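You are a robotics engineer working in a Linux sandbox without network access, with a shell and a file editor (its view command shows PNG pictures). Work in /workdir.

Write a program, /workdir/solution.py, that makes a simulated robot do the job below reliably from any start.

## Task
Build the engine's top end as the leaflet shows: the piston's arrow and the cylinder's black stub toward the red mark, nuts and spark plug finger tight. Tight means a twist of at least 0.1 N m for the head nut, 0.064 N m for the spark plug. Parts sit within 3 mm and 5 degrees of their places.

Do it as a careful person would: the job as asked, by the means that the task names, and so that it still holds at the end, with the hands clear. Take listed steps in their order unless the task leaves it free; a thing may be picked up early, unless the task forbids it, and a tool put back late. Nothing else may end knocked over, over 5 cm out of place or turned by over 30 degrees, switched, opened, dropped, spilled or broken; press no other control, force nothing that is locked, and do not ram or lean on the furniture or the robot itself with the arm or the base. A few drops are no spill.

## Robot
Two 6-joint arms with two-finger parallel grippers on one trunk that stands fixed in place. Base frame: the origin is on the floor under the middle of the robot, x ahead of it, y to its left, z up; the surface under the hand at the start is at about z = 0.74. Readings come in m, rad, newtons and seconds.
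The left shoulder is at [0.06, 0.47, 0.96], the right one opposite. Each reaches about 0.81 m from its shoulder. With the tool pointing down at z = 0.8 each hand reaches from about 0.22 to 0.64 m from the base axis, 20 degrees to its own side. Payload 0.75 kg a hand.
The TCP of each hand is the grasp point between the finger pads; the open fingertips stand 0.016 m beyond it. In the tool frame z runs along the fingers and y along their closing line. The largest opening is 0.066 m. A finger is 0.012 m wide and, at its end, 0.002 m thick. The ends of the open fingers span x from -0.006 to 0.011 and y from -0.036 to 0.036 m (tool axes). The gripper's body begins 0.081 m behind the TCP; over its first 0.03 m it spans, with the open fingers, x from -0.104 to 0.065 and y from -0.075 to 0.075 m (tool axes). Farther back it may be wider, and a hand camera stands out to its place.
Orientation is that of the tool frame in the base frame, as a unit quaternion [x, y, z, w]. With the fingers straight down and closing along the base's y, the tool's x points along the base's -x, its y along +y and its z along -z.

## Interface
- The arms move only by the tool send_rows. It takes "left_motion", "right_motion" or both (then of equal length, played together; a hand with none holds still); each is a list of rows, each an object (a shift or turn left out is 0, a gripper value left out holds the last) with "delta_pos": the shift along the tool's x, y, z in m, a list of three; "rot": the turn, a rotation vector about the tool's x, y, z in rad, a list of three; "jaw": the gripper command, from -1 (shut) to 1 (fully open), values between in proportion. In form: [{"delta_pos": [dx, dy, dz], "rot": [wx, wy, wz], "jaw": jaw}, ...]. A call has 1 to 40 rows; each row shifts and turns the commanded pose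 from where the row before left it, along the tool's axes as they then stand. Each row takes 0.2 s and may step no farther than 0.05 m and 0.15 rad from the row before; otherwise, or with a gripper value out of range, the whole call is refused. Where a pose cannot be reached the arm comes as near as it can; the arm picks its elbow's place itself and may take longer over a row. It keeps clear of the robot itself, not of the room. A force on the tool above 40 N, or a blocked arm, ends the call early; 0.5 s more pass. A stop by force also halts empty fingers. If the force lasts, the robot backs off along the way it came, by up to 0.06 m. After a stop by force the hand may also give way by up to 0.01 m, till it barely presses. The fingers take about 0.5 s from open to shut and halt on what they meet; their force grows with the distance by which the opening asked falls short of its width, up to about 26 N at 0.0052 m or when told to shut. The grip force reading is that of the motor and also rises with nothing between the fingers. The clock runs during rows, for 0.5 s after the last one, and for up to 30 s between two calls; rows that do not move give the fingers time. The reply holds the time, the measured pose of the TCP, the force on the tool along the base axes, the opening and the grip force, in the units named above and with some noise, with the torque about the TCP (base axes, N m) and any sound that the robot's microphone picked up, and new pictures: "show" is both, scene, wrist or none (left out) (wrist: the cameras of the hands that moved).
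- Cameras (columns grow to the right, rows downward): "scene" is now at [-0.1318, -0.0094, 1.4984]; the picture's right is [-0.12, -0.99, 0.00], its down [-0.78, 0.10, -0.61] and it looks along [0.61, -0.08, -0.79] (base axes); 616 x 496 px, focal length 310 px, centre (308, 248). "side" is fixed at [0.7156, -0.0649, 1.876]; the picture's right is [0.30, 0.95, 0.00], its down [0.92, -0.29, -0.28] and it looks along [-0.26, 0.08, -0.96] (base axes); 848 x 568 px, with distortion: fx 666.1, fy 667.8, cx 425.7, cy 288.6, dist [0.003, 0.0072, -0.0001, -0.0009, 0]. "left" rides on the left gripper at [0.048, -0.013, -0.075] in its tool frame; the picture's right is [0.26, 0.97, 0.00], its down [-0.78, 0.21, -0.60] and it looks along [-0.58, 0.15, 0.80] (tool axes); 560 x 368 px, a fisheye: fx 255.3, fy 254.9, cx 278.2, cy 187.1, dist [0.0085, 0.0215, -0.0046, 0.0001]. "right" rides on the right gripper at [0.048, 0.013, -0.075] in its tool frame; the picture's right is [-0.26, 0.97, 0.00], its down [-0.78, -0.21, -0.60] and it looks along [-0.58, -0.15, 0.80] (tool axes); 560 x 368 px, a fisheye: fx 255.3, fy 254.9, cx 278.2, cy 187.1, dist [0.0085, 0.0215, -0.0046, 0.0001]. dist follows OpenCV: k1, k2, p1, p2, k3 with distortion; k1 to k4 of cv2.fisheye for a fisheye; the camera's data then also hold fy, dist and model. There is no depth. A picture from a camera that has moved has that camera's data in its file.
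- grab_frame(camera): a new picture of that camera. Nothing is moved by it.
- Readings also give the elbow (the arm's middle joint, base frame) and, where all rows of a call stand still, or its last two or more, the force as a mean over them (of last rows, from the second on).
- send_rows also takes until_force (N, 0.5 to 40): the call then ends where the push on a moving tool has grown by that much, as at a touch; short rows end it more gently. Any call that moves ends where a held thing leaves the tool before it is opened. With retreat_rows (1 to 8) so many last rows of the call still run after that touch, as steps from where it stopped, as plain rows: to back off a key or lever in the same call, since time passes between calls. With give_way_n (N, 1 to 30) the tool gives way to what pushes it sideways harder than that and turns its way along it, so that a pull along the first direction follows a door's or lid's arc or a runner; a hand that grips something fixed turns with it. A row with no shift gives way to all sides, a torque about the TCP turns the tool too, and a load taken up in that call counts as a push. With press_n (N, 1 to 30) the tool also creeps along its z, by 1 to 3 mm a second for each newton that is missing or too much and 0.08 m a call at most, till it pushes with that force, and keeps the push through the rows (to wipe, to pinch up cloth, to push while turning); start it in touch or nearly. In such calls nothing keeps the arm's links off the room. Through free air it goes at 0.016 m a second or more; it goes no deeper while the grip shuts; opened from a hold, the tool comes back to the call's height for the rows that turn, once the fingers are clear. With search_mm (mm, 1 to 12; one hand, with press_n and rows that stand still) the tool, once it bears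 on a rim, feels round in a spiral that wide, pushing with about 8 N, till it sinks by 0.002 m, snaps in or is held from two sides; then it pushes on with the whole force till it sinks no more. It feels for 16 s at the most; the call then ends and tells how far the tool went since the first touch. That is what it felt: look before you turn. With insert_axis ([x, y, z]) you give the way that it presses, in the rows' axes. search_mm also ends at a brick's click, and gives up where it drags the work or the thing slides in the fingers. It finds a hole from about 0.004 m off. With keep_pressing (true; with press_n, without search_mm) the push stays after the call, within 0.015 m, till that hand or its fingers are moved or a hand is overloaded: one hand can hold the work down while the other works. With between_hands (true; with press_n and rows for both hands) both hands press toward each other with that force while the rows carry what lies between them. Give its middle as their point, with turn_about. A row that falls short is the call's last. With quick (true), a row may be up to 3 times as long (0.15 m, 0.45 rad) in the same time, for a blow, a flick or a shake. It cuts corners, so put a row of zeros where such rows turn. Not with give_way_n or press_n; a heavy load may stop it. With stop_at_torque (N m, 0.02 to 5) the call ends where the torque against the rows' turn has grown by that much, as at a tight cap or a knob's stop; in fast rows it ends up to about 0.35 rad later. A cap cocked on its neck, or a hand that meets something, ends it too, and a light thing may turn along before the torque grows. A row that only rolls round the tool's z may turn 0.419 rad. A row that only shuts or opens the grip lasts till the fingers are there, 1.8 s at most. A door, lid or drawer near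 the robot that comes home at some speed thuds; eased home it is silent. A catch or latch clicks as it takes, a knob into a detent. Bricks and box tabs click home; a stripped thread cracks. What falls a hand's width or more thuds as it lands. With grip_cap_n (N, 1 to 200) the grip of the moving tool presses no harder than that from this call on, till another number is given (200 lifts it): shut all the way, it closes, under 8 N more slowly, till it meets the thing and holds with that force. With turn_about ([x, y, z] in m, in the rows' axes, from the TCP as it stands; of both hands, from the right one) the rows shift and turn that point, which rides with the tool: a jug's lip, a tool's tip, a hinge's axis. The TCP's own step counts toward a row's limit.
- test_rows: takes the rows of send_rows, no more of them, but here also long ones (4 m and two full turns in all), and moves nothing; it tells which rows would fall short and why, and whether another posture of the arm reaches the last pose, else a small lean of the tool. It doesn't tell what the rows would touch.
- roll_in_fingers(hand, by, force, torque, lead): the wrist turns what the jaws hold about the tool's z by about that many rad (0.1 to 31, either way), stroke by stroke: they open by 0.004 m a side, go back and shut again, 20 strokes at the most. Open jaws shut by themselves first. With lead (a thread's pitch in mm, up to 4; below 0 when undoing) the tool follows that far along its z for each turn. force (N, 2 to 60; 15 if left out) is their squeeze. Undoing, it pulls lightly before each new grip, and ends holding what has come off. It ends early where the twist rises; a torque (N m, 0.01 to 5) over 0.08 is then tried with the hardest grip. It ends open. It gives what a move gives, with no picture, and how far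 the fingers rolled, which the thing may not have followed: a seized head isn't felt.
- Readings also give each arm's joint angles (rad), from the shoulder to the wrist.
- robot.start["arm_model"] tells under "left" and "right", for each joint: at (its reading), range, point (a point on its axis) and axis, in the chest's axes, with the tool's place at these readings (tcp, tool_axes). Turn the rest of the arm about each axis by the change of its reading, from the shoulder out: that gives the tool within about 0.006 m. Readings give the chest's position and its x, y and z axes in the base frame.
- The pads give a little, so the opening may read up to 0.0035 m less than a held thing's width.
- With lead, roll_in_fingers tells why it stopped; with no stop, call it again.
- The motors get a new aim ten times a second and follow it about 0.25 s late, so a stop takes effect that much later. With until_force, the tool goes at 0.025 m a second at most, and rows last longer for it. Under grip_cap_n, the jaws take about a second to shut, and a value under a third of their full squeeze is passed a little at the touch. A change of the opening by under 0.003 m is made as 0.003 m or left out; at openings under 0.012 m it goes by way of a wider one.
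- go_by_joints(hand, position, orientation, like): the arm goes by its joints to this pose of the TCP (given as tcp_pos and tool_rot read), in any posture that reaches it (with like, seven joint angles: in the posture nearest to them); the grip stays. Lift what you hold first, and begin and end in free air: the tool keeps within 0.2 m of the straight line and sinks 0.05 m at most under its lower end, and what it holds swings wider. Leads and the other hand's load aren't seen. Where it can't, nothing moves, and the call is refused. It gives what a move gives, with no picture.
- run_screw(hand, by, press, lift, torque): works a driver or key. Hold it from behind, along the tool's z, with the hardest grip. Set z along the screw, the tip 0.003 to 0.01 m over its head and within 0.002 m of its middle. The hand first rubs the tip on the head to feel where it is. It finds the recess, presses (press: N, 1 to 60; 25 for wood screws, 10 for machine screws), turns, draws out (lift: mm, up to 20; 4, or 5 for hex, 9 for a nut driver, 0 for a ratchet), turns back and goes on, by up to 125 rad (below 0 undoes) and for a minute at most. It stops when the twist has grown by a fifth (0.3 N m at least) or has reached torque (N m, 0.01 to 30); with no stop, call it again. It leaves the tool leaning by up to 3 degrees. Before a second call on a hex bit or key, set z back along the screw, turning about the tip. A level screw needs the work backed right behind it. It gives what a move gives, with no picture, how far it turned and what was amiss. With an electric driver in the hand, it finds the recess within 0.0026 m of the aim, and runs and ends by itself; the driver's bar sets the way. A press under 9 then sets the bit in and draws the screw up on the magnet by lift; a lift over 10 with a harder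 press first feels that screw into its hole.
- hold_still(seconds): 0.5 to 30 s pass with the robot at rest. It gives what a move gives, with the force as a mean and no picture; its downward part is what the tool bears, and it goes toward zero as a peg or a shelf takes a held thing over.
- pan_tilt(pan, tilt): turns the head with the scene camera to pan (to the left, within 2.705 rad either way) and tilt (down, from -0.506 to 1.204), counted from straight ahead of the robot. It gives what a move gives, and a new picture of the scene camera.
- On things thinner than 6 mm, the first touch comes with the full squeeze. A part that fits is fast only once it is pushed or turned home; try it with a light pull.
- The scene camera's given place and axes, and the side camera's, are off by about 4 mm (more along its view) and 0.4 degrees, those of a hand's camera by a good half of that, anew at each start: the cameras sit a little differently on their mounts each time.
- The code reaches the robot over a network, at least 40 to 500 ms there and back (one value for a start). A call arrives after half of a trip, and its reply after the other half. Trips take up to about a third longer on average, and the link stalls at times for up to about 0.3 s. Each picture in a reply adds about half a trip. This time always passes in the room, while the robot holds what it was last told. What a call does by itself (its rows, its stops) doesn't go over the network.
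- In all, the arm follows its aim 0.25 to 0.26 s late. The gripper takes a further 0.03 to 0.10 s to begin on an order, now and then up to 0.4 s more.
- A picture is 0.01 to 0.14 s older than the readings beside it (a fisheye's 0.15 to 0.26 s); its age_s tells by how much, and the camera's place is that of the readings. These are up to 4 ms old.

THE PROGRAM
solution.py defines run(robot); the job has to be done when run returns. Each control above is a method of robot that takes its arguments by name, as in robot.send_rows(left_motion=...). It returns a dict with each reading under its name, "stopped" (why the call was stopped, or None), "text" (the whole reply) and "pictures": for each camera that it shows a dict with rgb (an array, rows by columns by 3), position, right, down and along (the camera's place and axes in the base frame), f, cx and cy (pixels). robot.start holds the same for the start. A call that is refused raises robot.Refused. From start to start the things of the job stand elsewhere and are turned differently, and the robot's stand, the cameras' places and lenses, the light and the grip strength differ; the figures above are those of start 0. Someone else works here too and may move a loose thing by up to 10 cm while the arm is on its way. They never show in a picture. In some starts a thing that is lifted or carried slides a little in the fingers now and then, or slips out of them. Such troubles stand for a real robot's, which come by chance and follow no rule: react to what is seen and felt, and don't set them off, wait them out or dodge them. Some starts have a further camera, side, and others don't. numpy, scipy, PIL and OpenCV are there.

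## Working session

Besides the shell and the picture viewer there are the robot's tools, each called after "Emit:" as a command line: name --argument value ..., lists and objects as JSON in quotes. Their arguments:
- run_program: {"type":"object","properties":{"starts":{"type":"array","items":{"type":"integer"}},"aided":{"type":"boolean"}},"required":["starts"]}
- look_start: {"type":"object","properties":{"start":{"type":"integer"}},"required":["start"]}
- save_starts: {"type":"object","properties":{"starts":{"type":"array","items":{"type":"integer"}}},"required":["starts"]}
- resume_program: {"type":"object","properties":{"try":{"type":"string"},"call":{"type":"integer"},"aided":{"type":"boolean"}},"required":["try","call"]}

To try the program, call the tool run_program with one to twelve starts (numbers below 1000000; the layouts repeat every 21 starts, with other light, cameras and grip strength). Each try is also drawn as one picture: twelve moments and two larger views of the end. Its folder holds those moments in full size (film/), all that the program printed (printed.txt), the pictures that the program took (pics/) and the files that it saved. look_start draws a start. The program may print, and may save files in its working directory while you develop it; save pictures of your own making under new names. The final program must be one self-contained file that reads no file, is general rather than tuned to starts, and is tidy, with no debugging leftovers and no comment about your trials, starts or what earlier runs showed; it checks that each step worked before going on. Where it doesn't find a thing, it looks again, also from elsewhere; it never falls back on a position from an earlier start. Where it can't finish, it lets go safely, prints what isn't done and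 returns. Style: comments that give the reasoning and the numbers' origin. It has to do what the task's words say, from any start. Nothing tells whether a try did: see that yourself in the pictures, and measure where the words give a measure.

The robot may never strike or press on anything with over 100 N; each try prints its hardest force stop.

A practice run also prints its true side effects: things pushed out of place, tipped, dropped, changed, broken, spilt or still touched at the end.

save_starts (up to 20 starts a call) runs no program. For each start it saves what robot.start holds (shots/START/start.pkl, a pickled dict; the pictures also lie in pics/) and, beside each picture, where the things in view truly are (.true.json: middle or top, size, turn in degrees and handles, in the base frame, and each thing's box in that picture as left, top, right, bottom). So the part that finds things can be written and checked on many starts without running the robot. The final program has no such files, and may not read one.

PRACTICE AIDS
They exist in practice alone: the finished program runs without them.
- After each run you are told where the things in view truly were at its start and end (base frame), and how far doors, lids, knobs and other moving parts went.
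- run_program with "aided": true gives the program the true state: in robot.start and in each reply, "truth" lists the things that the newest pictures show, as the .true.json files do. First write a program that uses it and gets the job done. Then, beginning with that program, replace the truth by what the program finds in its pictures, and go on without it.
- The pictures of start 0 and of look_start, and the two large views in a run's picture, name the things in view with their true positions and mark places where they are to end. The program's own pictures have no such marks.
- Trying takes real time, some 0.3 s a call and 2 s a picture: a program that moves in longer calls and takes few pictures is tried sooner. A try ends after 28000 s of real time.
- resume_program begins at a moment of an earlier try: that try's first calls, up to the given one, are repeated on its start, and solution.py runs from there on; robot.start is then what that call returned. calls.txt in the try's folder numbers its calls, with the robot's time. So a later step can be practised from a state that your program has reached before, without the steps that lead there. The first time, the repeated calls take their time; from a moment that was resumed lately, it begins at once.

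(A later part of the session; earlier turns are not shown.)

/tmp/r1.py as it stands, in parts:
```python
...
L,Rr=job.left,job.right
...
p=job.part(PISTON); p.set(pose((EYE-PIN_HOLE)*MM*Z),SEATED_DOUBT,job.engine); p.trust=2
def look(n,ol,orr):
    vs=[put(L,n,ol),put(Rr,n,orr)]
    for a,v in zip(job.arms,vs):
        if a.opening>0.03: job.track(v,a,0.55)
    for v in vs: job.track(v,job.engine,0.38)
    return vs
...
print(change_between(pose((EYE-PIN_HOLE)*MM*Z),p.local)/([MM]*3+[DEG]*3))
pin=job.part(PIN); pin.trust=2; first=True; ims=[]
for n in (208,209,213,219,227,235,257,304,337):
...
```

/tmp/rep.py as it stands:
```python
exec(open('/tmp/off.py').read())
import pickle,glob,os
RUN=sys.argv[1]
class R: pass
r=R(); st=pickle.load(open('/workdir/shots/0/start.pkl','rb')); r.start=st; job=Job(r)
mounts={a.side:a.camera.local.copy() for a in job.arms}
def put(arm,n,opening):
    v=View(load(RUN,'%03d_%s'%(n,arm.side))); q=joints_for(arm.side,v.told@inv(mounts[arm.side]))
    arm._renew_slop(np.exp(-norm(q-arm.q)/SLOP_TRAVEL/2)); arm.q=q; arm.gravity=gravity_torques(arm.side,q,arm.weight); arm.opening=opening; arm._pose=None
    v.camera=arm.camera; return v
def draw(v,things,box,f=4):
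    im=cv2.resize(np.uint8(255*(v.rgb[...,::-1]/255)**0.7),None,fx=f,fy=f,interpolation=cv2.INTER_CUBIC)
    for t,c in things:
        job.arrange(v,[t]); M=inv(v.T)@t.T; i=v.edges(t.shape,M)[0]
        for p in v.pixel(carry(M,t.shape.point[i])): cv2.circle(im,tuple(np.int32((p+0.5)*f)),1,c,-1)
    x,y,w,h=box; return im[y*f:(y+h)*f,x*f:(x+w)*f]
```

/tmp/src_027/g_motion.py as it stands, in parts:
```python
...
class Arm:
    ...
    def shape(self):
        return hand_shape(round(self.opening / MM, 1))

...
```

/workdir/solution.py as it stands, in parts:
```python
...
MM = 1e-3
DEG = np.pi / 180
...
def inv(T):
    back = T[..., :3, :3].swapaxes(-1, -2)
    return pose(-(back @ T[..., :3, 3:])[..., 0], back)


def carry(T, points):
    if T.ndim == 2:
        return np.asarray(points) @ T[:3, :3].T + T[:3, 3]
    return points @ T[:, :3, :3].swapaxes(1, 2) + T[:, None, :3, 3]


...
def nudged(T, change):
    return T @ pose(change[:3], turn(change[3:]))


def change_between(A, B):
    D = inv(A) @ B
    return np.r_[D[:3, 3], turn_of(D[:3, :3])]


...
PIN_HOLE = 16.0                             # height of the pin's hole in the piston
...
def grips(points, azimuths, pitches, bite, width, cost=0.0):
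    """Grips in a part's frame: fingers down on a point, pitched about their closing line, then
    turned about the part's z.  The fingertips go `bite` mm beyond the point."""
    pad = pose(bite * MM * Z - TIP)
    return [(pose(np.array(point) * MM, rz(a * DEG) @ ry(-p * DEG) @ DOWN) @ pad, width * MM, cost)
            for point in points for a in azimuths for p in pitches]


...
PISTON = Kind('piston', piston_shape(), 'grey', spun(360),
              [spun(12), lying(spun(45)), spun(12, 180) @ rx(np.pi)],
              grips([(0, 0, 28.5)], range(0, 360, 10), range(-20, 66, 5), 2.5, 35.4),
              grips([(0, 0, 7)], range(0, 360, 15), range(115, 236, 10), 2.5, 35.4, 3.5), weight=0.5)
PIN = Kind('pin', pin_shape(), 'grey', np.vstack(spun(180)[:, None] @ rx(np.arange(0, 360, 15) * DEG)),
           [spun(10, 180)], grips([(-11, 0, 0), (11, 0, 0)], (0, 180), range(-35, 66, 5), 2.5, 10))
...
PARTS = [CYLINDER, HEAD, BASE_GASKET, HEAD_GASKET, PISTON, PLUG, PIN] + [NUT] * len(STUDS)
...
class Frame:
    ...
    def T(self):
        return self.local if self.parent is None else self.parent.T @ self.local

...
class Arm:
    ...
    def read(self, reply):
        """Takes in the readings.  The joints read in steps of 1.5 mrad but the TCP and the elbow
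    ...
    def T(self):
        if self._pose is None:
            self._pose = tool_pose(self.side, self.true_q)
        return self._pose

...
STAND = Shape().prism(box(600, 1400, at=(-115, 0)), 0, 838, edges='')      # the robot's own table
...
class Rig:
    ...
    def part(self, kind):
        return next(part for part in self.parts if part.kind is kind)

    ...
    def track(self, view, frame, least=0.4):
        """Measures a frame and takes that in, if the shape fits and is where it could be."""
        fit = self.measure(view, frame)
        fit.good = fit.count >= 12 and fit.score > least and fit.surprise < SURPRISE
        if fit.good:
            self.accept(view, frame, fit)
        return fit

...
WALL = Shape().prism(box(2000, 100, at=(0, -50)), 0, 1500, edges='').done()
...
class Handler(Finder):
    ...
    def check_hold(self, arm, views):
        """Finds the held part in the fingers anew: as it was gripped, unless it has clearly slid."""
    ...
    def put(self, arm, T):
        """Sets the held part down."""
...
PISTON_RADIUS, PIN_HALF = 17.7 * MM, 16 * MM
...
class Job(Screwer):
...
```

```bash
cd /workdir && cp /tmp/final_v3.py solution.py; awk '/===== the wrist pin/,0' runs/038_start1026/notes.txt | cut -c1-200 | grep -v "engine\|board\|nut" | head -120
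```

```text
 159  402 ===== the wrist pin
 162  411   inspect 162_left pin 0.69 +0.22 [1.895 4.15 ]
 164  416   inspect 164_left pin 0.77 +0.24 [1.436 7.488]
 164  416   fit 164_left pin 0.76 n63 s1.3  [0.3 -1.0 -0.6 -1.0 -1.5 1.5]
 164  416 plan pin direct 0.8379 0.1433 [0.6, inf] -> 0.8379 left False TRUE [-227.  -96.   27.] yaw -102.0/168 tilt 90/10 est-true [-4.8  2.5 -0.1]
 168  426   fit 168_left pin 0.70 n66 s1.2  [0.1 -1.0 -0.1 -0.3 -0.3 0.3]
 171  436   settle left 3 calls True [1.1 -0.0 1.3 -0.1 0.5 0.1]
 172  436   fit 172_left pin 0.71 n75 s1.2  [0.4 0.1 -0.1 -3.4 -0.4 0.2]
 175  446   settle left 3 calls False [-0.2 1.0 0.9 0.0 0.2 0.2]
 177  448 grip pin left at[-10.  -0.  -2.] az180 p-30 width 0.0085 off [0.8 0.8 -0.7 0.1 0.2 -0.2] [0.9 0.3 0.3 0.2 0.2 -0.2] TRUE [-227.  -97.   27.] yaw -102.0/168 tilt 89/6 est-true [-3.8  2.6 -0.3
 180  453   fit 180_left pin 0.77 n61 s1.1  [0.8 0.1 0.2 0.0 -0.7 0.2]
 180  453   hold [0.761 0.782]  [0.8 0.1 0.2 0.0 -0.7 0.2]
 180  453 bring pin 0.2357
 184  467   fit 184_right hand left 0.76 n64 s1.9  [-0.6 0.3 -0.2 0.1 0.2 -0.1]
 184  467   fit 184_left pin 0.44 n58 s1.2  [0.6 -0.0 -0.7 0.0 -0.3 0.5]
 184  467   fit 184_right pin 0.68 n37 s0.4  [0.1 0.0 -0.1 -0.0 0.1 0.0]
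 184  467   hold [0.543 0.544 0.521]  [0.6 -0.0 -0.7 0.0 -0.2 0.5]
 185  469   fit 185_right hand left 0.74 n67 s1.5  [-0.3 0.1 -0.0 0.0 0.1 -0.0]
 185  469   fit 185_left piston 0.69 n126 s0.9  [-0.2 0.0 0.1 -0.1 0.0 0.1]
 185  469   fit 185_right piston 0.74 n128 s1.5  [0.2 -0.0 -0.2 -0.2 0.3 -0.1]
 185  469 hole [  0.671 -17.741 125.036] [0.2 -0.1 -0.3 -0.0 0.0 1.6]
 187  476   settle left 2 calls True [-0.5 -0.3 0.0 0.4 -0.3 -0.2]
 188  477   fit 188_right hand left 0.70 n80 s1.4  [-0.3 0.1 0.0 0.0 0.0 -0.0]
 188  477   fit 188_left pin 0.39 n59 s1.7  [0.6 -0.1 -1.4 0.0 -0.1 0.1]
 188  477   fit 188_right pin 0.70 n17 s0.6  [-0.0 0.0 0.2 0.0 0.4 -0.1]
 188  477   hold [0.464 0.    0.49 ]  [0.5 -0.0 -1.1 0.0 0.3 0.1]
 188  477 align [-0.7 -0.5 -0.6 0.4 0.2 -0.7] TRUE [  4. -35. 125.] yaw 89.0/-1 tilt 89/15 est-true [-3.2  2.6 -0.2]
 192  491   settle left 4 calls False [0.1 -0.4 -0.4 -0.0 0.2 -0.2]
 193  492   fit 193_right hand left 0.69 n82 s1.5  [-0.3 0.1 -0.1 0.0 0.1 0.0]
 193  492   fit 193_left pin 0.38 n59 s1.7  [0.6 -0.1 -1.3 0.0 -0.2 0.2]
 193  492   fit 193_right pin 0.66 n22 s0.7  [-0.0 -0.0 0.1 -0.0 0.7 -0.1]
 193  492   hold [0.454 0.    0.471]  [0.5 -0.1 -1.2 0.0 0.5 0.0]
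 193  492 align [0.0 -0.2 -0.6 -0.0 0.4 -0.1] TRUE [  4. -35. 125.] yaw 90.0/-0 tilt 90/15 est-true [-2.5  2.9 -0.3]
 195  495   fit 195_right hand left 0.66 n96 s1.4  [-0.2 0.1 -0.2 -0.0 0.0 0.0]
 195  495   fit 195_left pin 0.46 n44 s1.3  [0.6 0.2 -0.5 0.0 -0.8 0.6]
 195  495   fit 195_right pin 0.46 n12 s0.6  [0.0 -0.1 -0.5 0.0 -0.1 0.0]
 195  495   hold [0.454 0.    0.   ]  [0.6 0.1 -0.9 0.0 -0.9 0.6]
 195  495 enter pin (0, 0) short 0.6867 [6.3 0.3 -0.3 0.3 -1.2 0.2] TRUE [  4. -24. 125.] yaw 90.0/1 tilt 89/15 est-true [-3.1  3.4 -0.1]
 196  498 advance F 0 0 0 [-0.5 0.6 -0.6 0.2 -0.1 0.1]
 197  499   fit 197_right hand left 0.60 n77 s0.7  [-0.1 -0.0 0.0 0.1 0.1 0.0]
 197  499   fit 197_left pin 0.42 n31 s1.2  [0.6 0.2 -0.3 -0.0 -0.7 0.3]
 197  499   fit 197_right pin 0.00 n3 s0.0 BAD [0.0 0.0 0.0 0.0 0.0 0.0]
 197  499   hold [0.422 0.    0.   ]  [0.6 0.2 -0.2 -0.0 -0.7 0.3]
 197  499 pin in [-0.3 0.6 -0.0 0.2 0.0 -0.2] TRUE [  3. -15. 125.] yaw 90.0/-0 tilt 90/15 est-true [-2.5  3.4  0.3] TRUE [  3.   4. 126.] yaw -90.0/-88 tilt 0/0 est-true [-3.9  2.6  0.1]
 201  504   fit 201_right hand left 0.58 n99 s1.5  [-0.4 0.1 0.1 0.1 0.1 0.0]
 201  504   fit 201_left pin 0.34 n37 s1.0  [0.8 0.7 -0.3 -0.0 -1.4 0.1]
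 201  504   fit 201_right pin 0.00 n7 s0.0 BAD [0.0 0.0 0.0 0.0 0.0 0.0]
 201  504 placed [0.8 0.6 -0.3 -0.0 -1.4 0.1] TRUE [  3. -15. 124.] yaw 87.0/1 tilt 86/15 est-true [-1.4  3.4  1.1]
 209  527   settle left 6 calls False [-0.3 1.0 -0.6 -0.2 -0.1 0.1]
 210  528   fit 210_right hand left 0.67 n77 s1.6  [-0.4 0.1 0.2 0.0 0.0 -0.0]
 210  528   fit 210_left pin 0.51 n48 s4.2  [-0.6 -1.0 -2.5 -0.0 -2.2 -2.5]
 210  528   fit 210_right pin 0.00 n10 s0.0 BAD [0.0 0.0 0.0 0.0 0.0 0.0]
 211  530   settle left 1 calls True [-0.0 0.0 -0.4 0.1 -0.1 0.2]
 212  531   fit 212_right hand left 0.64 n85 s1.5  [-0.1 0.1 -0.3 0.0 0.0 -0.1]
 212  531   fit 212_left pin 0.50 n53 s3.3  [-0.9 0.2 0.5 0.1 -0.3 -1.0]
 212  531   fit 212_right pin 0.00 n10 s0.0 BAD [0.0 0.0 0.0 0.0 0.0 0.0]
 213  533 push 0 [ 0.496 -0.185 -0.522]
 215  537   fit 215_right hand left 0.68 n66 s1.6  [-0.4 0.1 0.1 0.0 0.0 -0.0]
 215  537   fit 215_left piston 0.72 n131 s2.1  [-0.5 0.2 1.3 -0.1 0.5 -1.1]
 215  537   fit 215_right piston 0.75 n129 s2.6  [0.6 0.5 -0.9 -0.1 0.1 -0.2]
 215  537 pushed TRUE [  3.   3. 125.] yaw 90.0/0 tilt 90/0 est-true [-2.7  2.8  0.4] TRUE [  3.   4. 126.] yaw -90.0/-90 tilt 0/1 est-true [-3.2  2.4  0.5]
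 215  537 SNAP s4
 217  547 END cpu 57.63
```

```bash
cd /workdir && python - <<'E'
s=open('/tmp/r1.py').read()
a=s.index("pin=job.part(PIN)")
s=s[:a]+'''
import copy
pin=job.part(PIN); pin.trust=2; toward=Y*np.sign(job.engine.T[0,1]); k=44
src=open('/workdir/solution.py').read()
import textwrap
body=src[src.index('    def check_hold'):src.index('    def hand_over')].replace("        if slid:","        LOG.append(scores)\\n        if slid:")
LOG=[]; exec(textwrap.dedent(body)); Job.check_hold=check_hold
base=copy.deepcopy(job,{id(x):x for x in [r]+PARTS+[t.shape for t in job.fixtures+job.parts]+[STAND,WALL]})
for seed in range(int(sys.argv[2])):
    job=copy.deepcopy(base,{id(x):x for x in [r]+PARTS+[t.shape for t in job.fixtures+job.parts]+[STAND,WALL]}); L,Rr=job.arms; pin=job.part(PIN); p=job.part(PISTON)
    RANDOM=np.random.default_rng(seed); off=np.r_[RANDOM.normal(0,0.7)*MM,0,RANDOM.normal(0,0.7)*MM,0,0,0]
    L.held,L.grasp,L.width=pin,nudged(inv(PIN.grips[k]),off),0.01; g0=L.grasp; print('seed',seed,(off/MM).round(1))
    job.check_hold(L,[put(L,203,0.0092)]); print('  203',LOG[-1].round(2))
    for n in (208,209,213,219,227,232,235,241):
        vs=look(n,0.0092,0.066); fh=job.track(vs[1],L,0.55)
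        if n==209:
            for v in vs: job.track(v,p)
            continue
        job.check_hold(L,vs)
        hole=carry(p.local,PIN_HOLE*MM*Z-PISTON_RADIUS*toward); E=inv(job.engine.T)@pin.T; ax=E[:3,0]*np.sign(E[:3,0]@toward)
        print('  ',n,LOG[-1].round(2),'SLID' if L.grasp is not g0 else '    ','nose-hole',((E[:3,3]+PIN_HALF*ax-hole)/MM).round(1),'axis',(ax/DEG).round(1),(change_between(inv(PIN.grips[k]),pin.local)/([MM]*3+[DEG]*3)).round(1)); g0=L.grasp
'''
open('/tmp/r2.py','w').write(s)
E
time python /tmp/r2.py 037_start1026 6
```

```text
engine [ 0.4613526  -0.04536276  0.73996861]
6 0.75; 8 0.72; 11 0.75; 15 0.83; 19 0.8; 22 0.72; 25 0.82; 28 0.76; piston 0.82
piston 0.52
[ 0.3842605  -0.42333797 -0.19312967  0.1218079  -0.18067999  0.22810545]
seed 0 [ 0.1  0.  -0.1  0.   0.   0. ]
  203 [0.84 0.87]
   208 [0.57 0.56 0.58]      nose-hole [  0.2 -14.2  -3.1] axis [ 1.  57.3 -1.1] [-1.6 -0.   0.9  0.  -0.8  0.6]
   213 [0.43 0.58 0.2 ] SLID nose-hole [-0.5 -4.3 -5.4] axis [ 1.8 56.9 -6.2] [-2.1 -2.2 -2.2  2.3 -6.   0.8]
   219 [0.51 0.56 0.6 ]      nose-hole [ 0.5 -4.1 -2.6] axis [ 4.  56.6 -7.9] [-1.6 -2.5 -2.4  2.5 -4.7  0.3]
   227 [0.59 0.57 0.65]      nose-hole [ 1.1 -4.2 -2. ] axis [ 3.7 56.8 -6.9] [-1.4 -2.4 -2.7  2.5 -4.5  0. ]
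   232 [0.55 0.63 0.64]      nose-hole [ 1.  -3.9 -3.2] axis [ 4.  56.4 -9.2] [-1.7 -2.6 -1.   2.5 -4.9  0.1]
   235 [0.57 0.54 0.63]      nose-hole [-0.3 -4.3  1.8] axis [ 2.6 56.9 -6. ] [-1.4 -2.6 -0.7  2.5 -4.1  0.1]
   241 [0.53 0.64 0.58]      nose-hole [ 2.  -4.7 -2.9] axis [  5.1  56.  -11.1] [-1.8 -2.5 -2.   2.5 -6.2 -0.2]
seed 1 [0.2 0.  0.6 0.  0.  0. ]
  203 [0.83 0.87]
   208 [0.56 0.55 0.57]      nose-hole [  0.1 -14.2  -3.3] axis [ 1.  57.3 -1.2] [-1.6 -0.   1.1  0.  -0.8  0.6]
   213 [0.12 0.58 0.18] SLID nose-hole [-0.6 -4.3 -5.2] axis [ 1.8 57.  -6. ] [-2.1 -2.2 -2.   2.9 -5.7  0.8]
   219 [0.52 0.56 0.62]      nose-hole [ 0.4 -4.2 -2.5] axis [ 4.  56.6 -7.7] [-1.5 -2.5 -2.1  3.  -4.5  0.3]
   227 [0.57 0.59 0.64]      nose-hole [ 1.1 -4.2 -2. ] axis [ 3.5 56.8 -6.6] [-1.4 -2.4 -2.6  2.9 -4.1  0.2]
   232 [0.54 0.64 0.63]      nose-hole [ 1.1 -3.9 -3.1] axis [ 4.  56.4 -9.2] [-1.7 -2.6 -1.   2.9 -4.9  0.1]
   235 [0.58 0.54 0.59]      nose-hole [-0.4 -4.3  1.9] axis [ 2.4 57.  -5.7] [-1.4 -2.6 -0.7  2.9 -3.7  0.2]
   241 [0.55 0.66 0.51]      nose-hole [ 1.8 -4.7 -2.4] axis [  5.1  56.  -10.9] [-1.7 -2.5 -1.6  3.  -6.  -0.2]
seed 2 [ 0.1  0.  -0.4  0.   0.   0. ]
  203 [0.84 0.87]
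   208 [0.58 0.   0.54]      nose-hole [  0.2 -14.2  -3. ] axis [ 0.9 57.3 -1.1] [-1.6 -0.   0.8  0.  -0.7  0.6]
   213 [0.15 0.58 0.2 ] SLID nose-hole [-0.8 -4.2 -5. ] axis [ 1.  57.1 -4.5] [-2.2 -2.2 -2.3  2.  -4.1  1.1]
   219 [0.51 0.55 0.63] SLID nose-hole [-0.7 -3.7  0.7] axis [ 2.6 57.1 -4.2] [-1.7 -2.8  0.1  2.5 -0.8  0.8]
   227 [0.63 0.63 0.64]      nose-hole [-0.2 -3.7  1.6] axis [ 2.4 57.1 -3.3] [-1.7 -2.8  0.1  2.6 -0.7  0.4]
   232 [0.58 0.63 0.62]      nose-hole [ 0.5 -3.9 -1.6] axis [ 3.1 56.9 -5.8] [-1.5 -2.8 -0.3  2.6 -1.5  0.2]
   235 [0.63 0.65 0.64]      nose-hole [-0.9 -3.8  2.8] axis [ 1.3 57.2 -2.9] [-1.8 -2.8 -0.3  2.6 -0.7  0.6]
   241 [0.64 0.64 0.64]      nose-hole [ 0.7 -4.1  0.3] axis [ 3.3 56.9 -5.7] [-2.  -2.8 -0.1  2.6 -0.5  0.3]
seed 3 [ 1.4  0.  -1.8  0.   0.   0. ]
  203 [0.83 0.87]
   208 [0.53 0.   0.58]      nose-hole [  0.3 -14.3  -3.2] axis [ 1.1 57.3 -0.7] [-1.5 -0.   0.7  0.1 -0.4  0.4]
   213 [0.45 0.58 0.2 ] SLID nose-hole [-0.8 -4.4 -4.5] axis [ 0.4 57.3 -1.9] [-1.9 -2.2 -2.6  0.8 -1.5  1. ]
   219 [0.52 0.51 0.58]      nose-hole [ 0.3 -4.  -1.9] axis [ 2.9 57.  -4.8] [-1.6 -2.5 -2.6  0.9 -1.5  0.6]
   227 [0.57 0.57 0.56]      nose-hole [ 0.9 -4.  -1.5] axis [ 2.7 57.1 -4.5] [-1.6 -2.4 -2.9  0.9 -1.9  0.4]
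   232 [0.63 0.63 0.64]      nose-hole [ 1.5 -3.7 -4.6] axis [ 2.6 57.  -5.5] [-2.  -2.3 -3.4  0.9 -1.   0.5]
   235 [0.55 0.56 0.6 ]      nose-hole [ 0.5 -4.1 -0.5] axis [ 1.7 57.1 -3.8] [-1.7 -2.2 -3.6  0.9 -1.7  0.5]
   241 [0.57 0.64 0.5 ]      nose-hole [ 1.6 -4.5 -2.2] axis [ 3.2 56.9 -6. ] [-1.8 -2.4 -2.6  0.9 -0.7  0.4]
seed 4 [-0.5  0.  -0.1  0.   0.   0. ]
  203 [0.84 0.87]
   208 [0.56 0.55 0.58]      nose-hole [  0.1 -14.2  -3.3] axis [ 1.  57.3 -1. ] [-1.6 -0.   1.   0.  -0.7  0.6]
   213 [0.43 0.   0.18]      nose-hole [ 0.9 -4.7 -1.3] axis [ 0.6 57.3 -0.8] [-1.6  0.1 -0.1 -0.  -0.5  0.4]
   219 [0.54 0.49 0.55]      nose-hole [ 2.1 -3.9  2.2] axis [ 3.4 57.1 -3.7] [-1.6 -0.1  0.8  0.  -0.5 -0.1]
   227 [0.53 0.49 0.53]      nose-hole [ 2.6 -3.8  3.2] axis [ 2.9 57.2 -2.7] [-1.6 -0.   0.8  0.  -0.1 -0.2]
   232 [0.47 0.62 0.24] SLID nose-hole [ 1.9 -3.6 -4.9] axis [ 2.4 56.9 -6. ] [-2.1 -2.  -3.9  2.2 -1.5  0.8]
   235 [0.57 0.57 0.62]      nose-hole [ 0.7 -4.4 -0.8] axis [ 2.  57.1 -4.1] [-1.4 -2.2 -3.9  2.2 -2.   0.2]
   241 [0.55 0.56 0.56]      nose-hole [ 1.8 -4.6 -2.5] axis [ 3.3 56.9 -6.2] [-1.7 -2.4 -3.1  2.1 -0.9  0.4]
seed 5 [-0.6  0.  -0.9  0.   0.   0. ]
  203 [0.86 0.87]
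   208 [0.56 0.   0.53]      nose-hole [  0.1 -14.3  -3.3] axis [ 1.  57.3 -0.8] [-1.6 -0.   0.9  0.  -0.4  0.5]
   213 [0.49 0.6  0.18]      nose-hole [ 1.3 -4.7 -2.2] axis [ 0.9 57.3 -1.2] [-1.7  0.2 -1.  -0.  -0.9  0.3]
   219 [0.46 0.47 0.55]      nose-hole [ 2.5 -3.9  1.4] axis [ 3.7 57.1 -3.1] [-1.7  0.  -0.3 -0.   0.  -0.5]
   227 [0.54 0.55 0.52]      nose-hole [ 2.5 -3.8  3.2] axis [ 2.9 57.2 -2.5] [-1.6 -0.1  0.7  0.   0.  -0.2]
   232 [0.51 0.58 0.24]      nose-hole [ 3.9 -3.7 -2.1] axis [ 3.  57.1 -3.8] [-1.8  0.2 -2.  -0.   0.6 -0.2]
   235 [0.56 0.58 0.56]      nose-hole [ 1.8 -4.2  4.8] axis [ 1.5 57.3 -1.7] [-1.4  0.   0.6  0.   0.4  0.1]
   241 [0.53 0.53 0.17]      nose-hole [ 3.6 -4.5  1.9] axis [ 3.7 56.9 -5.3] [-1.5  0.1  0.5  0.  -0.2 -0.2]
real	0m51.893s
user	0m51.299s
sys	0m0.311s
```

```bash
cd /workdir && cmp solution.py /tmp/final_v3.py && echo "same as v3"; cmp solution.py runs/037_start1024/solution.py && echo "same as run 037"; wc -l solution.py; awk 'length>110' solution.py | wc -l; grep -nE "note\(|DEV|#D|truth|open\(|pickle" solution.py | head; python -c "import ast;ast.parse(open('solution.py').read());print('parses')"; grep -n "def check_hold" -A 110 src/m_handle.py
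```

```text
same as v3
same as run 037
2748 solution.py
0
parses
136:    def check_hold(self, arm, views):
137-        """Finds the held part in the fingers anew: as it was gripped, unless it has clearly slid."""
138-        part, narrowest = arm.held, arm.held.kind.widths.min()
139-        shrunk = narrowest < arm.width and arm.opening + PAD_GIVE < (arm.width + narrowest) / 2
140-        if part.kind is NUT and shrunk:
141-            # Held over its corners, the hexagon has rolled onto its flats.
142-            arm.grasp, arm.width = arm.grasp @ pose(R=rz(30 * DEG)), narrowest
143-
144-        def suppose(cov, order):
145-            part.set(arm.grasp, cov, arm)
146-            for view in order:
147-                self.track(view, part, 0.33)
148-
149-        def support(guess):
150-            """How well one and the same pose fits all pictures; glare may mislead in one."""
151-            with self.belief.supposing():
152-                suppose(*guess)
153-                fits = [self.measure(view, part) for view in views]
154-                shift = norm(carry(part.local @ inv(arm.grasp), TIP) - TIP)
155-            score = np.average([fit.score * (fit.surprise < SURPRISE) for fit in fits],
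156-                               weights=[min(fit.count, 60) + 1 for fit in fits])
157-            return score * (shift < min(0.6 * arm.width, 0.01))        # any farther, and it would be out
158-
159-        firm, *loose = (doubt_at(cov, pose(-TIP) @ arm.grasp) for cov in (GRIP_DOUBT, SLIDE_DOUBT))
160-        if part.kind is HEAD and arm.width == narrowest:
161-            loose.append(firm + SPIN_DOUBT)
162-        orders = (views, views[::-1])[:len(views)]
163-        guesses = [(firm, views)] + [(cov, order) for cov in loose for order in orders]
164-        DEV['quiet'] = True  #D
165-        scores = np.array([support(guess) for guess in guesses])
166-        DEV['quiet'] = False  #D
167-        slid = scores.max() > max(scores[0] + 0.12, 0.45)
168-        suppose(*guesses[scores.argmax() * slid])
169-        note('  hold', scores, 'SLID' * int(slid), mmdeg(change_between(arm.grasp, part.local)))  #D
170-        if slid:
171-            arm.grasp = part.local
172-
173-    def hand_over(self, part, goal_costs):
174-        """From the left hand to the right, in the air before the engine; each holds one end."""
175-        left, right, kind = self.left, self.right, part.kind
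176-        self.check_hold(left, self.shoot(left))
177-        places = np.array([pose((x, y, z), rz(a * DEG)) for x in (0.3, 0.36) for y in (-0.04, 0.04)
178-                           for z in (0.91, 0.98) for a in (-115, -90, -65, 65, 90, 115)])
179-        tools = places @ inv(part.local)
180-        room = self.obstacles(left, other_arm=False)
181-        costs = posture_costs(left, tools[:, None], left.opening, room, carry(part.local, kind.skin), 0.007)
182-        costs += 60 * (FAR - clearance('left', joints_for('left', tools), left.opening, room))
183-        wanted, plan = cheapest(goal_costs, 200), Plan()
184-        for k in cheapest(costs, 8):
185-            obstacles = room + left.body(joints_for('left', tools[k]))
186-            total = costs[k] + goal_costs[wanted] + self.pick_costs(right, part, places[k], wanted, obstacles)
187-            plan = min(plan, Plan(total.min(), right, wanted[total.argmin()], tools[k]))
188-        note('hand over', plan.cost)  #D
189-        if np.isinf(plan.cost):
190-            self.put_away(left)
191-            raise Trouble('no way to hand over the %s' % kind.name)
192-        self.park(right)
193-        self.travel(left, joints_for('left', plan.place))
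194-        self.check_hold(left, self.shoot(left))
195-        self.reach_for(right, part, plan.grip)
196-        left.held, left.way_out, right.way_out = None, left.T @ pose(-0.06 * Z), None
197-        self.jaw(left, FULL_OPENING)
198-        self.back_off(left)
199-
200-    def free_spots(self, part, arms, shunned=None):
201-        """Places on the bare table to put a part down on, the best first."""
202-        radius = np.hypot(*(part.shape.corners - part.shape.middle)[:, :2].T).max()
203-        radius = part.shape.radius if part.kind is PLUG else radius
204-        spots = np.array([(x, y, TABLE) for x in np.arange(self.bounds[0, 0] + max(radius, 0.04), 0.62, 0.02)
205-                          for y in np.arange(-0.5, self.bounds[1, 1] - radius, 0.02)])
206-        gaps = np.min([shape.distance(carry(inv(T), spots + 0.004 * Z), 0.12)
207-                       for shape, T in self.obstacles(self.right, [part], other_arm=False)], axis=0) - radius
208-        if shunned is not None:
209-            gaps = np.minimum(gaps, np.linalg.norm(spots - shunned.middle, axis=1) - 0.13)
210-        reach = [np.linalg.norm(spots[:, :2] - SHOULDER[a.side][:2], axis=1) for a in arms]
211-        costs = sum((np.abs(r - 0.42) / 0.15) ** 2 for r in reach) - np.minimum(gaps, 0.05) / 0.025
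212-        chosen = []
213-        for k in np.argsort(costs):
214-            if gaps[k] > 0.003 and len(chosen) < 8 and all(norm(spots[k] - s) > 0.035 for s in chosen):
215-                chosen.append(spots[k])
216-        return chosen
217-
218-    def ledges(self, gasket):
219-        """Free places where the fingers can get past a gasket's edges: on a pair of blocks, or
220-        jutting out over the edge of a board."""
221-        places = [pose(np.r_[GASKET_REST, BOARD + 12] * MM)]
222-        places += [pose(R=rz(a * DEG)) @ pose(np.array([half - 8, y, BOARD]) * MM)
223-                   for a, half in ((0, 115), (90, 105), (180, 115), (270, 105)) for y in range(-70, 71, 35)]
224-        places = np.array([board.T @ T for board in self.boards if board.trust for T in places])
225-        face = carry(places, GASKET_FACE * [1.2, 1.2, 1]).reshape(-1, 3)
226-        # It lies on the board itself, so there a quarter of the gap will do.
227-        gaps = np.min([t.shape.distance(carry(inv(t.T), face), 0.004) * (4 if t in self.boards else 1)
228-                       for t in self.things if t is not gasket], axis=0)
229-        return np.vstack(places[gaps.reshape(len(places), -1).min(1) > 0.003, None] @ gasket.kind.turns)
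230-
231-    def places(self, part, arms, shunned):
232-        """Groups of poses that a loose part may be moved to, the best first."""
233-        if part.kind in GASKETS:
234-            return [self.ledges(part)]
235-        # The plug can't stand.  What lies on its side may have to be turned round first, and what
236-        # stands on its head is righted by way of its side.
237-        up = part.T[:3, 2]
238-        lies = [] if part.kind is PLUG else [np.eye(3)]
239-        if up[2] < -0.7:
240-            lies = rx(np.pi / 2) @ spun(45, 180 if part.kind is PISTON else 45)
241-        elif up[2] < 0.7:
242-            lies += [swing(up, unit(up * [1, 1, 0])) @ part.T[:3, :3]]
243-        turns = np.vstack([spun(15) @ R for R in lies])
244-        return [resting(part.shape, spot, turns) for spot in self.free_spots(part, arms, shunned)]
245-
246-    def relay(self, arm, part, costs, taker, goal_costs, shunned=None):
```

```bash
cd /workdir && cat /tmp/r2.py; ls runs | tail -15; for d in runs/037_*; do echo "== $d"; cat $d/printed.txt | tail -12; done
```

```text
exec(open('/tmp/rep.py').read())
L,Rr=job.left,job.right
for a in job.arms: a.q=job.home(a)
job.read_overview(View(load(RUN,'003_scene'))); print('engine',job.engine.T[:3,3])
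for arm,ns in ((L,(6,8,11,15)),(Rr,(19,22,25,28))):
    for n in ns:
        v=put(arm,n,0.066); job.track(v,arm,0.55); f=job.track(v,job.engine); print(n,round(f.score,2),end='; ')
    arm.q=job.home(arm); arm._pose=None
g=job.part(BASE_GASKET); g.set(pose(DECK*MM*Z),doubt(.3,.3),job.engine); g.trust=2
p=job.part(PISTON); p.set(pose((EYE-PIN_HOLE)*MM*Z),SEATED_DOUBT,job.engine); p.trust=2
def look(n,ol,orr):
    vs=[put(L,n,ol),put(Rr,n,orr)]
    for a,v in zip(job.arms,vs):
        if a.opening>0.03: job.track(v,a,0.55)
    for v in vs: job.track(v,job.engine,0.38)
    return vs
for v in look(184,0.066,0.040)[::-1]: f=job.track(v,p); print('piston',round(f.score,2))
print(change_between(pose((EYE-PIN_HOLE)*MM*Z),p.local)/([MM]*3+[DEG]*3))

import copy
pin=job.part(PIN); pin.trust=2; toward=Y*np.sign(job.engine.T[0,1]); k=44
src=open('/workdir/solution.py').read()
import textwrap
body=src[src.index('    def check_hold'):src.index('    def hand_over')].replace("        if slid:","        LOG.append(scores)\n        if slid:")
LOG=[]; exec(textwrap.dedent(body)); Job.check_hold=check_hold
base=copy.deepcopy(job,{id(x):x for x in [r]+PARTS+[t.shape for t in job.fixtures+job.parts]+[STAND,WALL]})
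for seed in range(int(sys.argv[2])):
    job=copy.deepcopy(base,{id(x):x for x in [r]+PARTS+[t.shape for t in job.fixtures+job.parts]+[STAND,WALL]}); L,Rr=job.arms; pin=job.part(PIN); p=job.part(PISTON)
    RANDOM=np.random.default_rng(seed); off=np.r_[RANDOM.normal(0,0.7)*MM,0,RANDOM.normal(0,0.7)*MM,0,0,0]
    L.held,L.grasp,L.width=pin,nudged(inv(PIN.grips[k]),off),0.01; g0=L.grasp; print('seed',seed,(off/MM).round(1))
    job.check_hold(L,[put(L,203,0.0092)]); print('  203',LOG[-1].round(2))
    for n in (208,209,213,219,227,232,235,241):
        vs=look(n,0.0092,0.066); fh=job.track(vs[1],L,0.55)
        if n==209:
            for v in vs: job.track(v,p)
            continue
        job.check_hold(L,vs)
        hole=carry(p.local,PIN_HOLE*MM*Z-PISTON_RADIUS*toward); E=inv(job.engine.T)@pin.T; ax=E[:3,0]*np.sign(E[:3,0]@toward)
        print('  ',n,LOG[-1].round(2),'SLID' if L.grasp is not g0 else '    ','nose-hole',((E[:3,3]+PIN_HALF*ax-hole)/MM).round(1),'axis',(ax/DEG).round(1),(change_between(inv(PIN.grips[k]),pin.local)/([MM]*3+[DEG]*3)).round(1)); g0=L.grasp
035_start1023
036_start1016
036_start1018
036_start1021
037_start1024
037_start1025
037_start1026
037_start1027
037_start1028
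037_start1029
037_start1030
037_start1031
037_start1032
037_start1033
038_start1026
== runs/037_start1024
trouble: the piston has slipped out
done: the piston
done: the wrist pin
done: the cylinder
done: the head gasket
done: the head
done: head nut 1
trouble: the nut has slipped out
done: head nut 2
done: head nut 3
done: head nut 4
done: the spark plug
== runs/037_start1025
done: finding the parts
done: the base gasket
done: the piston
done: the wrist pin
done: the cylinder
done: the head gasket
done: the head
done: head nut 1
done: head nut 2
done: head nut 3
done: head nut 4
done: the spark plug
== runs/037_start1026
done: finding the parts
done: the base gasket
done: the piston
trouble: the pin doesn't go in
trouble: the pin doesn't go in
trouble: the pin doesn't go in
trouble: no grip on the pin
trouble: no grip on the pin
trouble: no grip on the pin
not done: the wrist pin, the cylinder, the head gasket, the head, head nut 1, head nut 2, head nut 3, head nut 4, the spark plug
== runs/037_start1027
done: the base gasket
done: the piston
done: the wrist pin
trouble: the cylinder isn't where it was
done: the cylinder
done: the head gasket
done: the head
done: head nut 1
done: head nut 2
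done: head nut 3
done: head nut 4
done: the spark plug
== runs/037_start1028
done: finding the parts
done: the base gasket
done: the piston
done: the wrist pin
done: the cylinder
done: the head gasket
done: the head
done: head nut 1
done: head nut 2
done: head nut 3
done: head nut 4
done: the spark plug
== runs/037_start1029
done: the piston
trouble: the pin has slipped out
done: the wrist pin
done: the cylinder
done: the head gasket
done: the head
done: head nut 1
done: head nut 2
trouble: the line is out of reach
done: head nut 3
done: head nut 4
done: the spark plug
== runs/037_start1030
done: finding the parts
done: the base gasket
done: the piston
done: the wrist pin
done: the cylinder
done: the head gasket
done: the head
done: head nut 1
done: head nut 2
done: head nut 3
done: head nut 4
done: the spark plug
== runs/037_start1031
done: the base gasket
done: the piston
done: the wrist pin
done: the cylinder
done: the head gasket
done: the head
trouble: the nut has slipped out
done: head nut 1
done: head nut 2
done: head nut 3
done: head nut 4
done: the spark plug
== runs/037_start1032
done: finding the parts
done: the base gasket
done: the piston
done: the wrist pin
done: the cylinder
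done: the head gasket
done: the head
done: head nut 1
done: head nut 2
done: head nut 3
done: head nut 4
done: the spark plug
== runs/037_start1033
done: the base gasket
trouble: the piston has slipped out
done: the piston
done: the wrist pin
done: the cylinder
done: the head gasket
done: the head
done: head nut 1
done: head nut 2
done: head nut 3
done: head nut 4
done: the spark plug
```

```bash
cd /workdir && ls runs/037_start1024 | head -20; ls runs/037_start1024/film | tail -4; for d in runs/037_*; do echo "$d: $(grep -c slipped $d/printed.txt) slips; $(grep trouble $d/printed.txt | sort | uniq -c | tr -s ' ' | tr '\n' ';')"; done; tail -3 runs/037_start1024/calls.txt | cut -c1-300; cat dev/mont.py | head -20
```

```text
calls.txt
film
film.png
pics
printed.txt
solution.py
08_1764s.png
09_2171s.png
10_2815s.png
11_2974s.png
runs/037_start1024: 2 slips;  1 trouble: the nut has slipped out; 1 trouble: the piston has slipped out;
runs/037_start1025: 0 slips; 
runs/037_start1026: 0 slips;  3 trouble: no grip on the pin; 3 trouble: the pin doesn't go in;
runs/037_start1027: 0 slips;  1 trouble: the cylinder isn't where it was;
runs/037_start1028: 0 slips; 
runs/037_start1029: 1 slips;  1 trouble: the line is out of reach; 1 trouble: the pin has slipped out;
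runs/037_start1030: 0 slips; 
runs/037_start1031: 1 slips;  1 trouble: the nut has slipped out;
runs/037_start1032: 0 slips; 
runs/037_start1033: 1 slips;  1 trouble: the piston has slipped out;
979 2966.8 s send_rows
980 2971.1 s send_rows
981 2974.2 s send_rows
import sys,cv2,numpy as np
run=sys.argv[1]; names=sys.argv[3:]; cols=int(sys.argv[2])
ims=[]
for n in names:
    im=cv2.imread('/workdir/runs/%s/pics/%s.png'%(run,n)); im=cv2.resize(im,(560,368)) if im.shape[1]!=560 else im
    cv2.putText(im,n,(5,20),0,0.7,(0,0,255),2); ims.append(im)
while len(ims)%cols: ims.append(ims[0]*0)
cv2.imwrite('/tmp/m.png',np.vstack([np.hstack(ims[i:i+cols]) for i in range(0,len(ims),cols)]))
```

```bash
cd /workdir && python - <<'E'
import cv2,numpy as np,glob
im=cv2.imread('runs/037_start1024/film.png'); print(im.shape)
rows=[]
for d in sorted(glob.glob('runs/037_*')):
    im=cv2.imread(d+'/film.png'); h,w=im.shape[:2]
    c=im[int(h*0.58):]; c=cv2.resize(c,(900,int(c.shape[0]*900/w)),interpolation=cv2.INTER_AREA)
    cv2.putText(c,d[-4:],(5,c.shape[0]-10),0,0.9,(0,0,255),2); rows.append(c)
cv2.imwrite('/tmp/ends.png',np.vstack([np.hstack(rows[i:i+2]) for i in range(0,10,2)]))
E
```

```text
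(1000, 1280, 3)
```

View /tmp/ends.png

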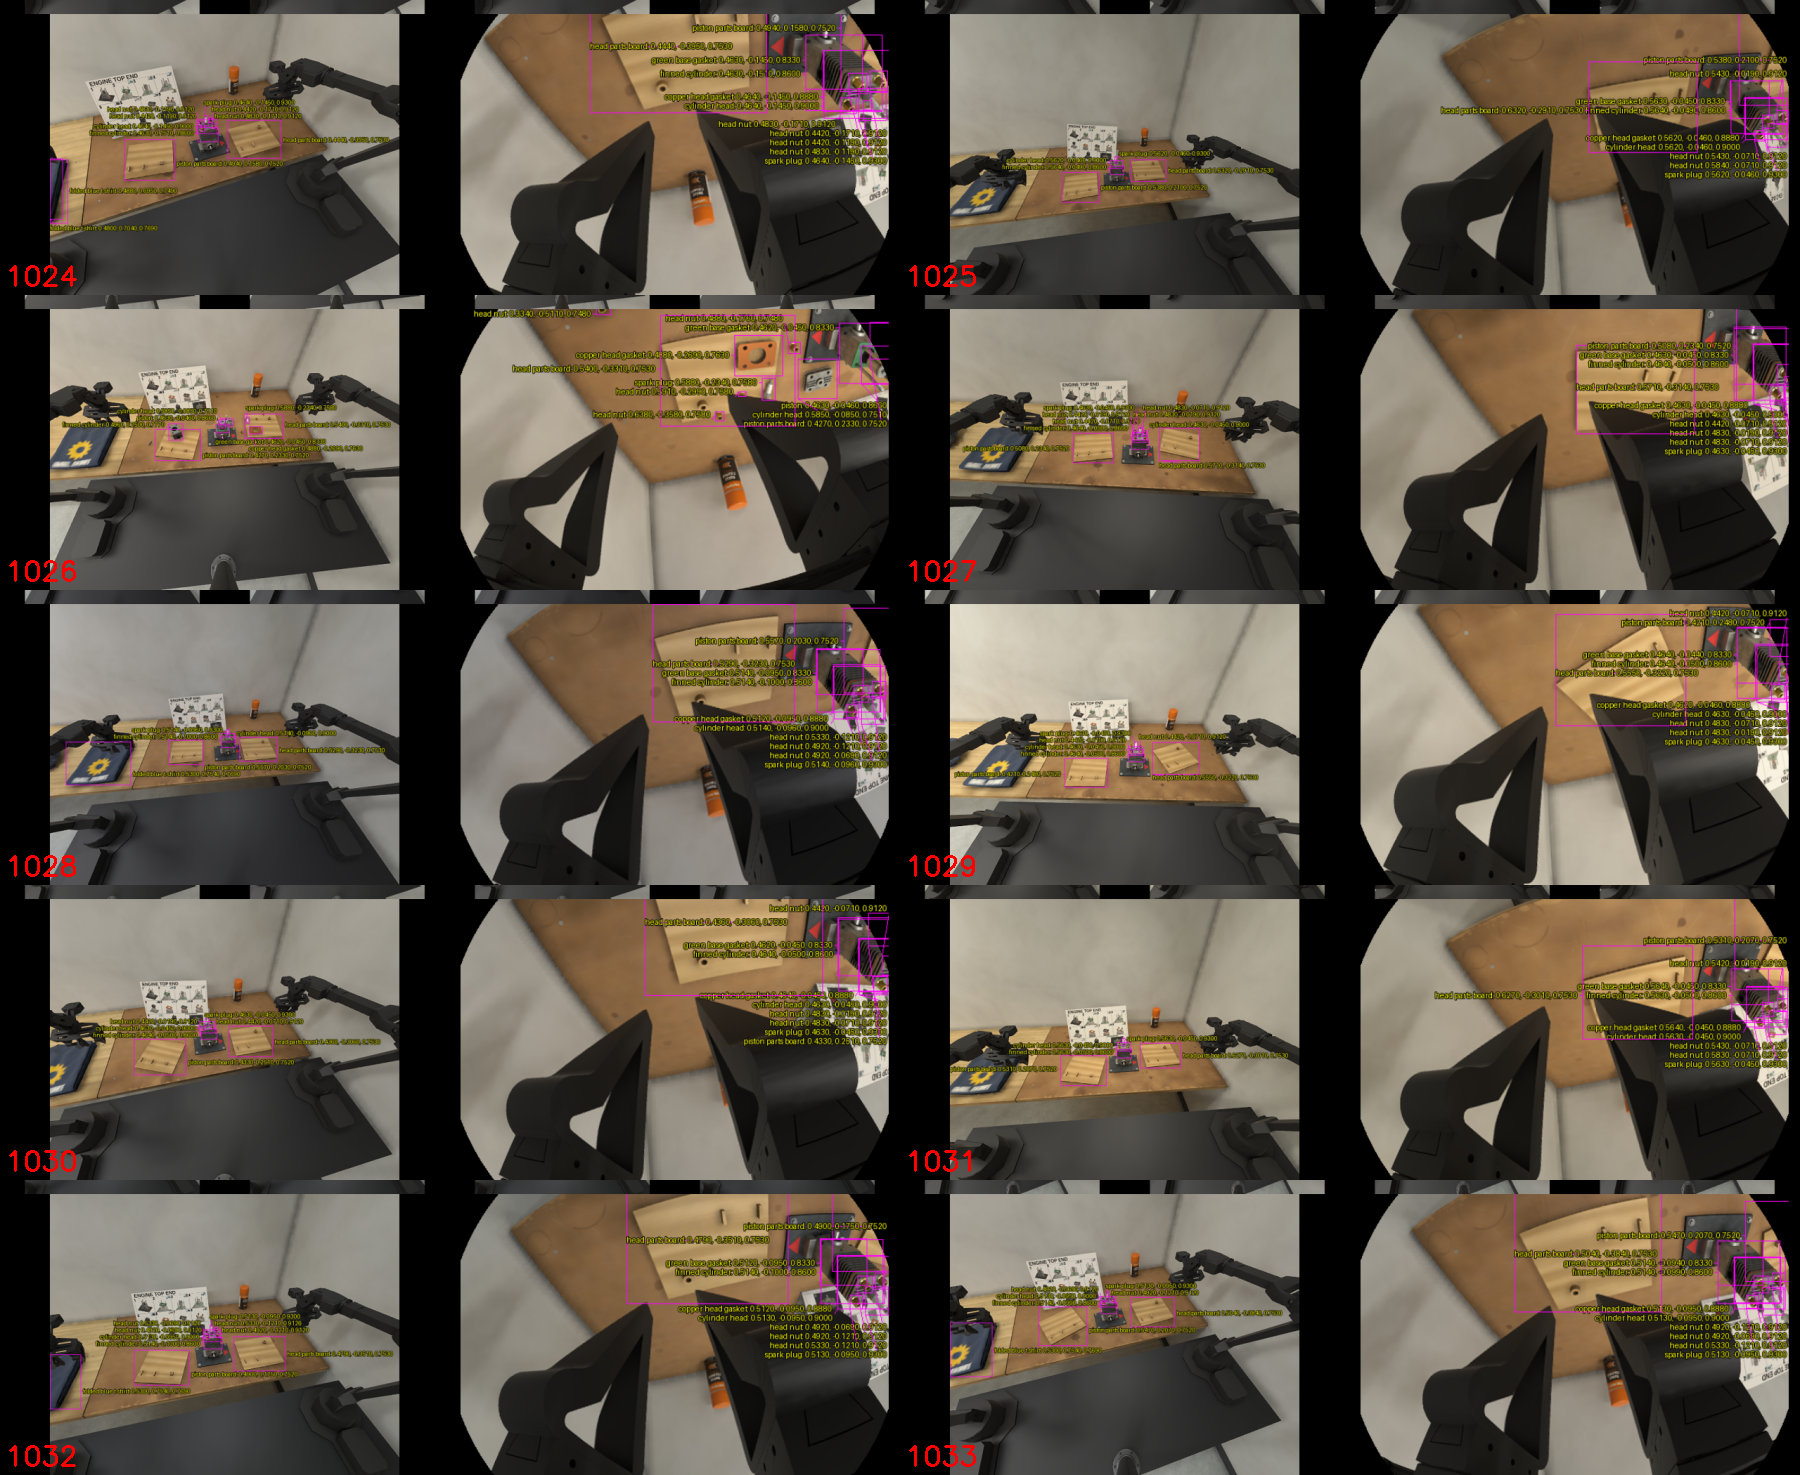

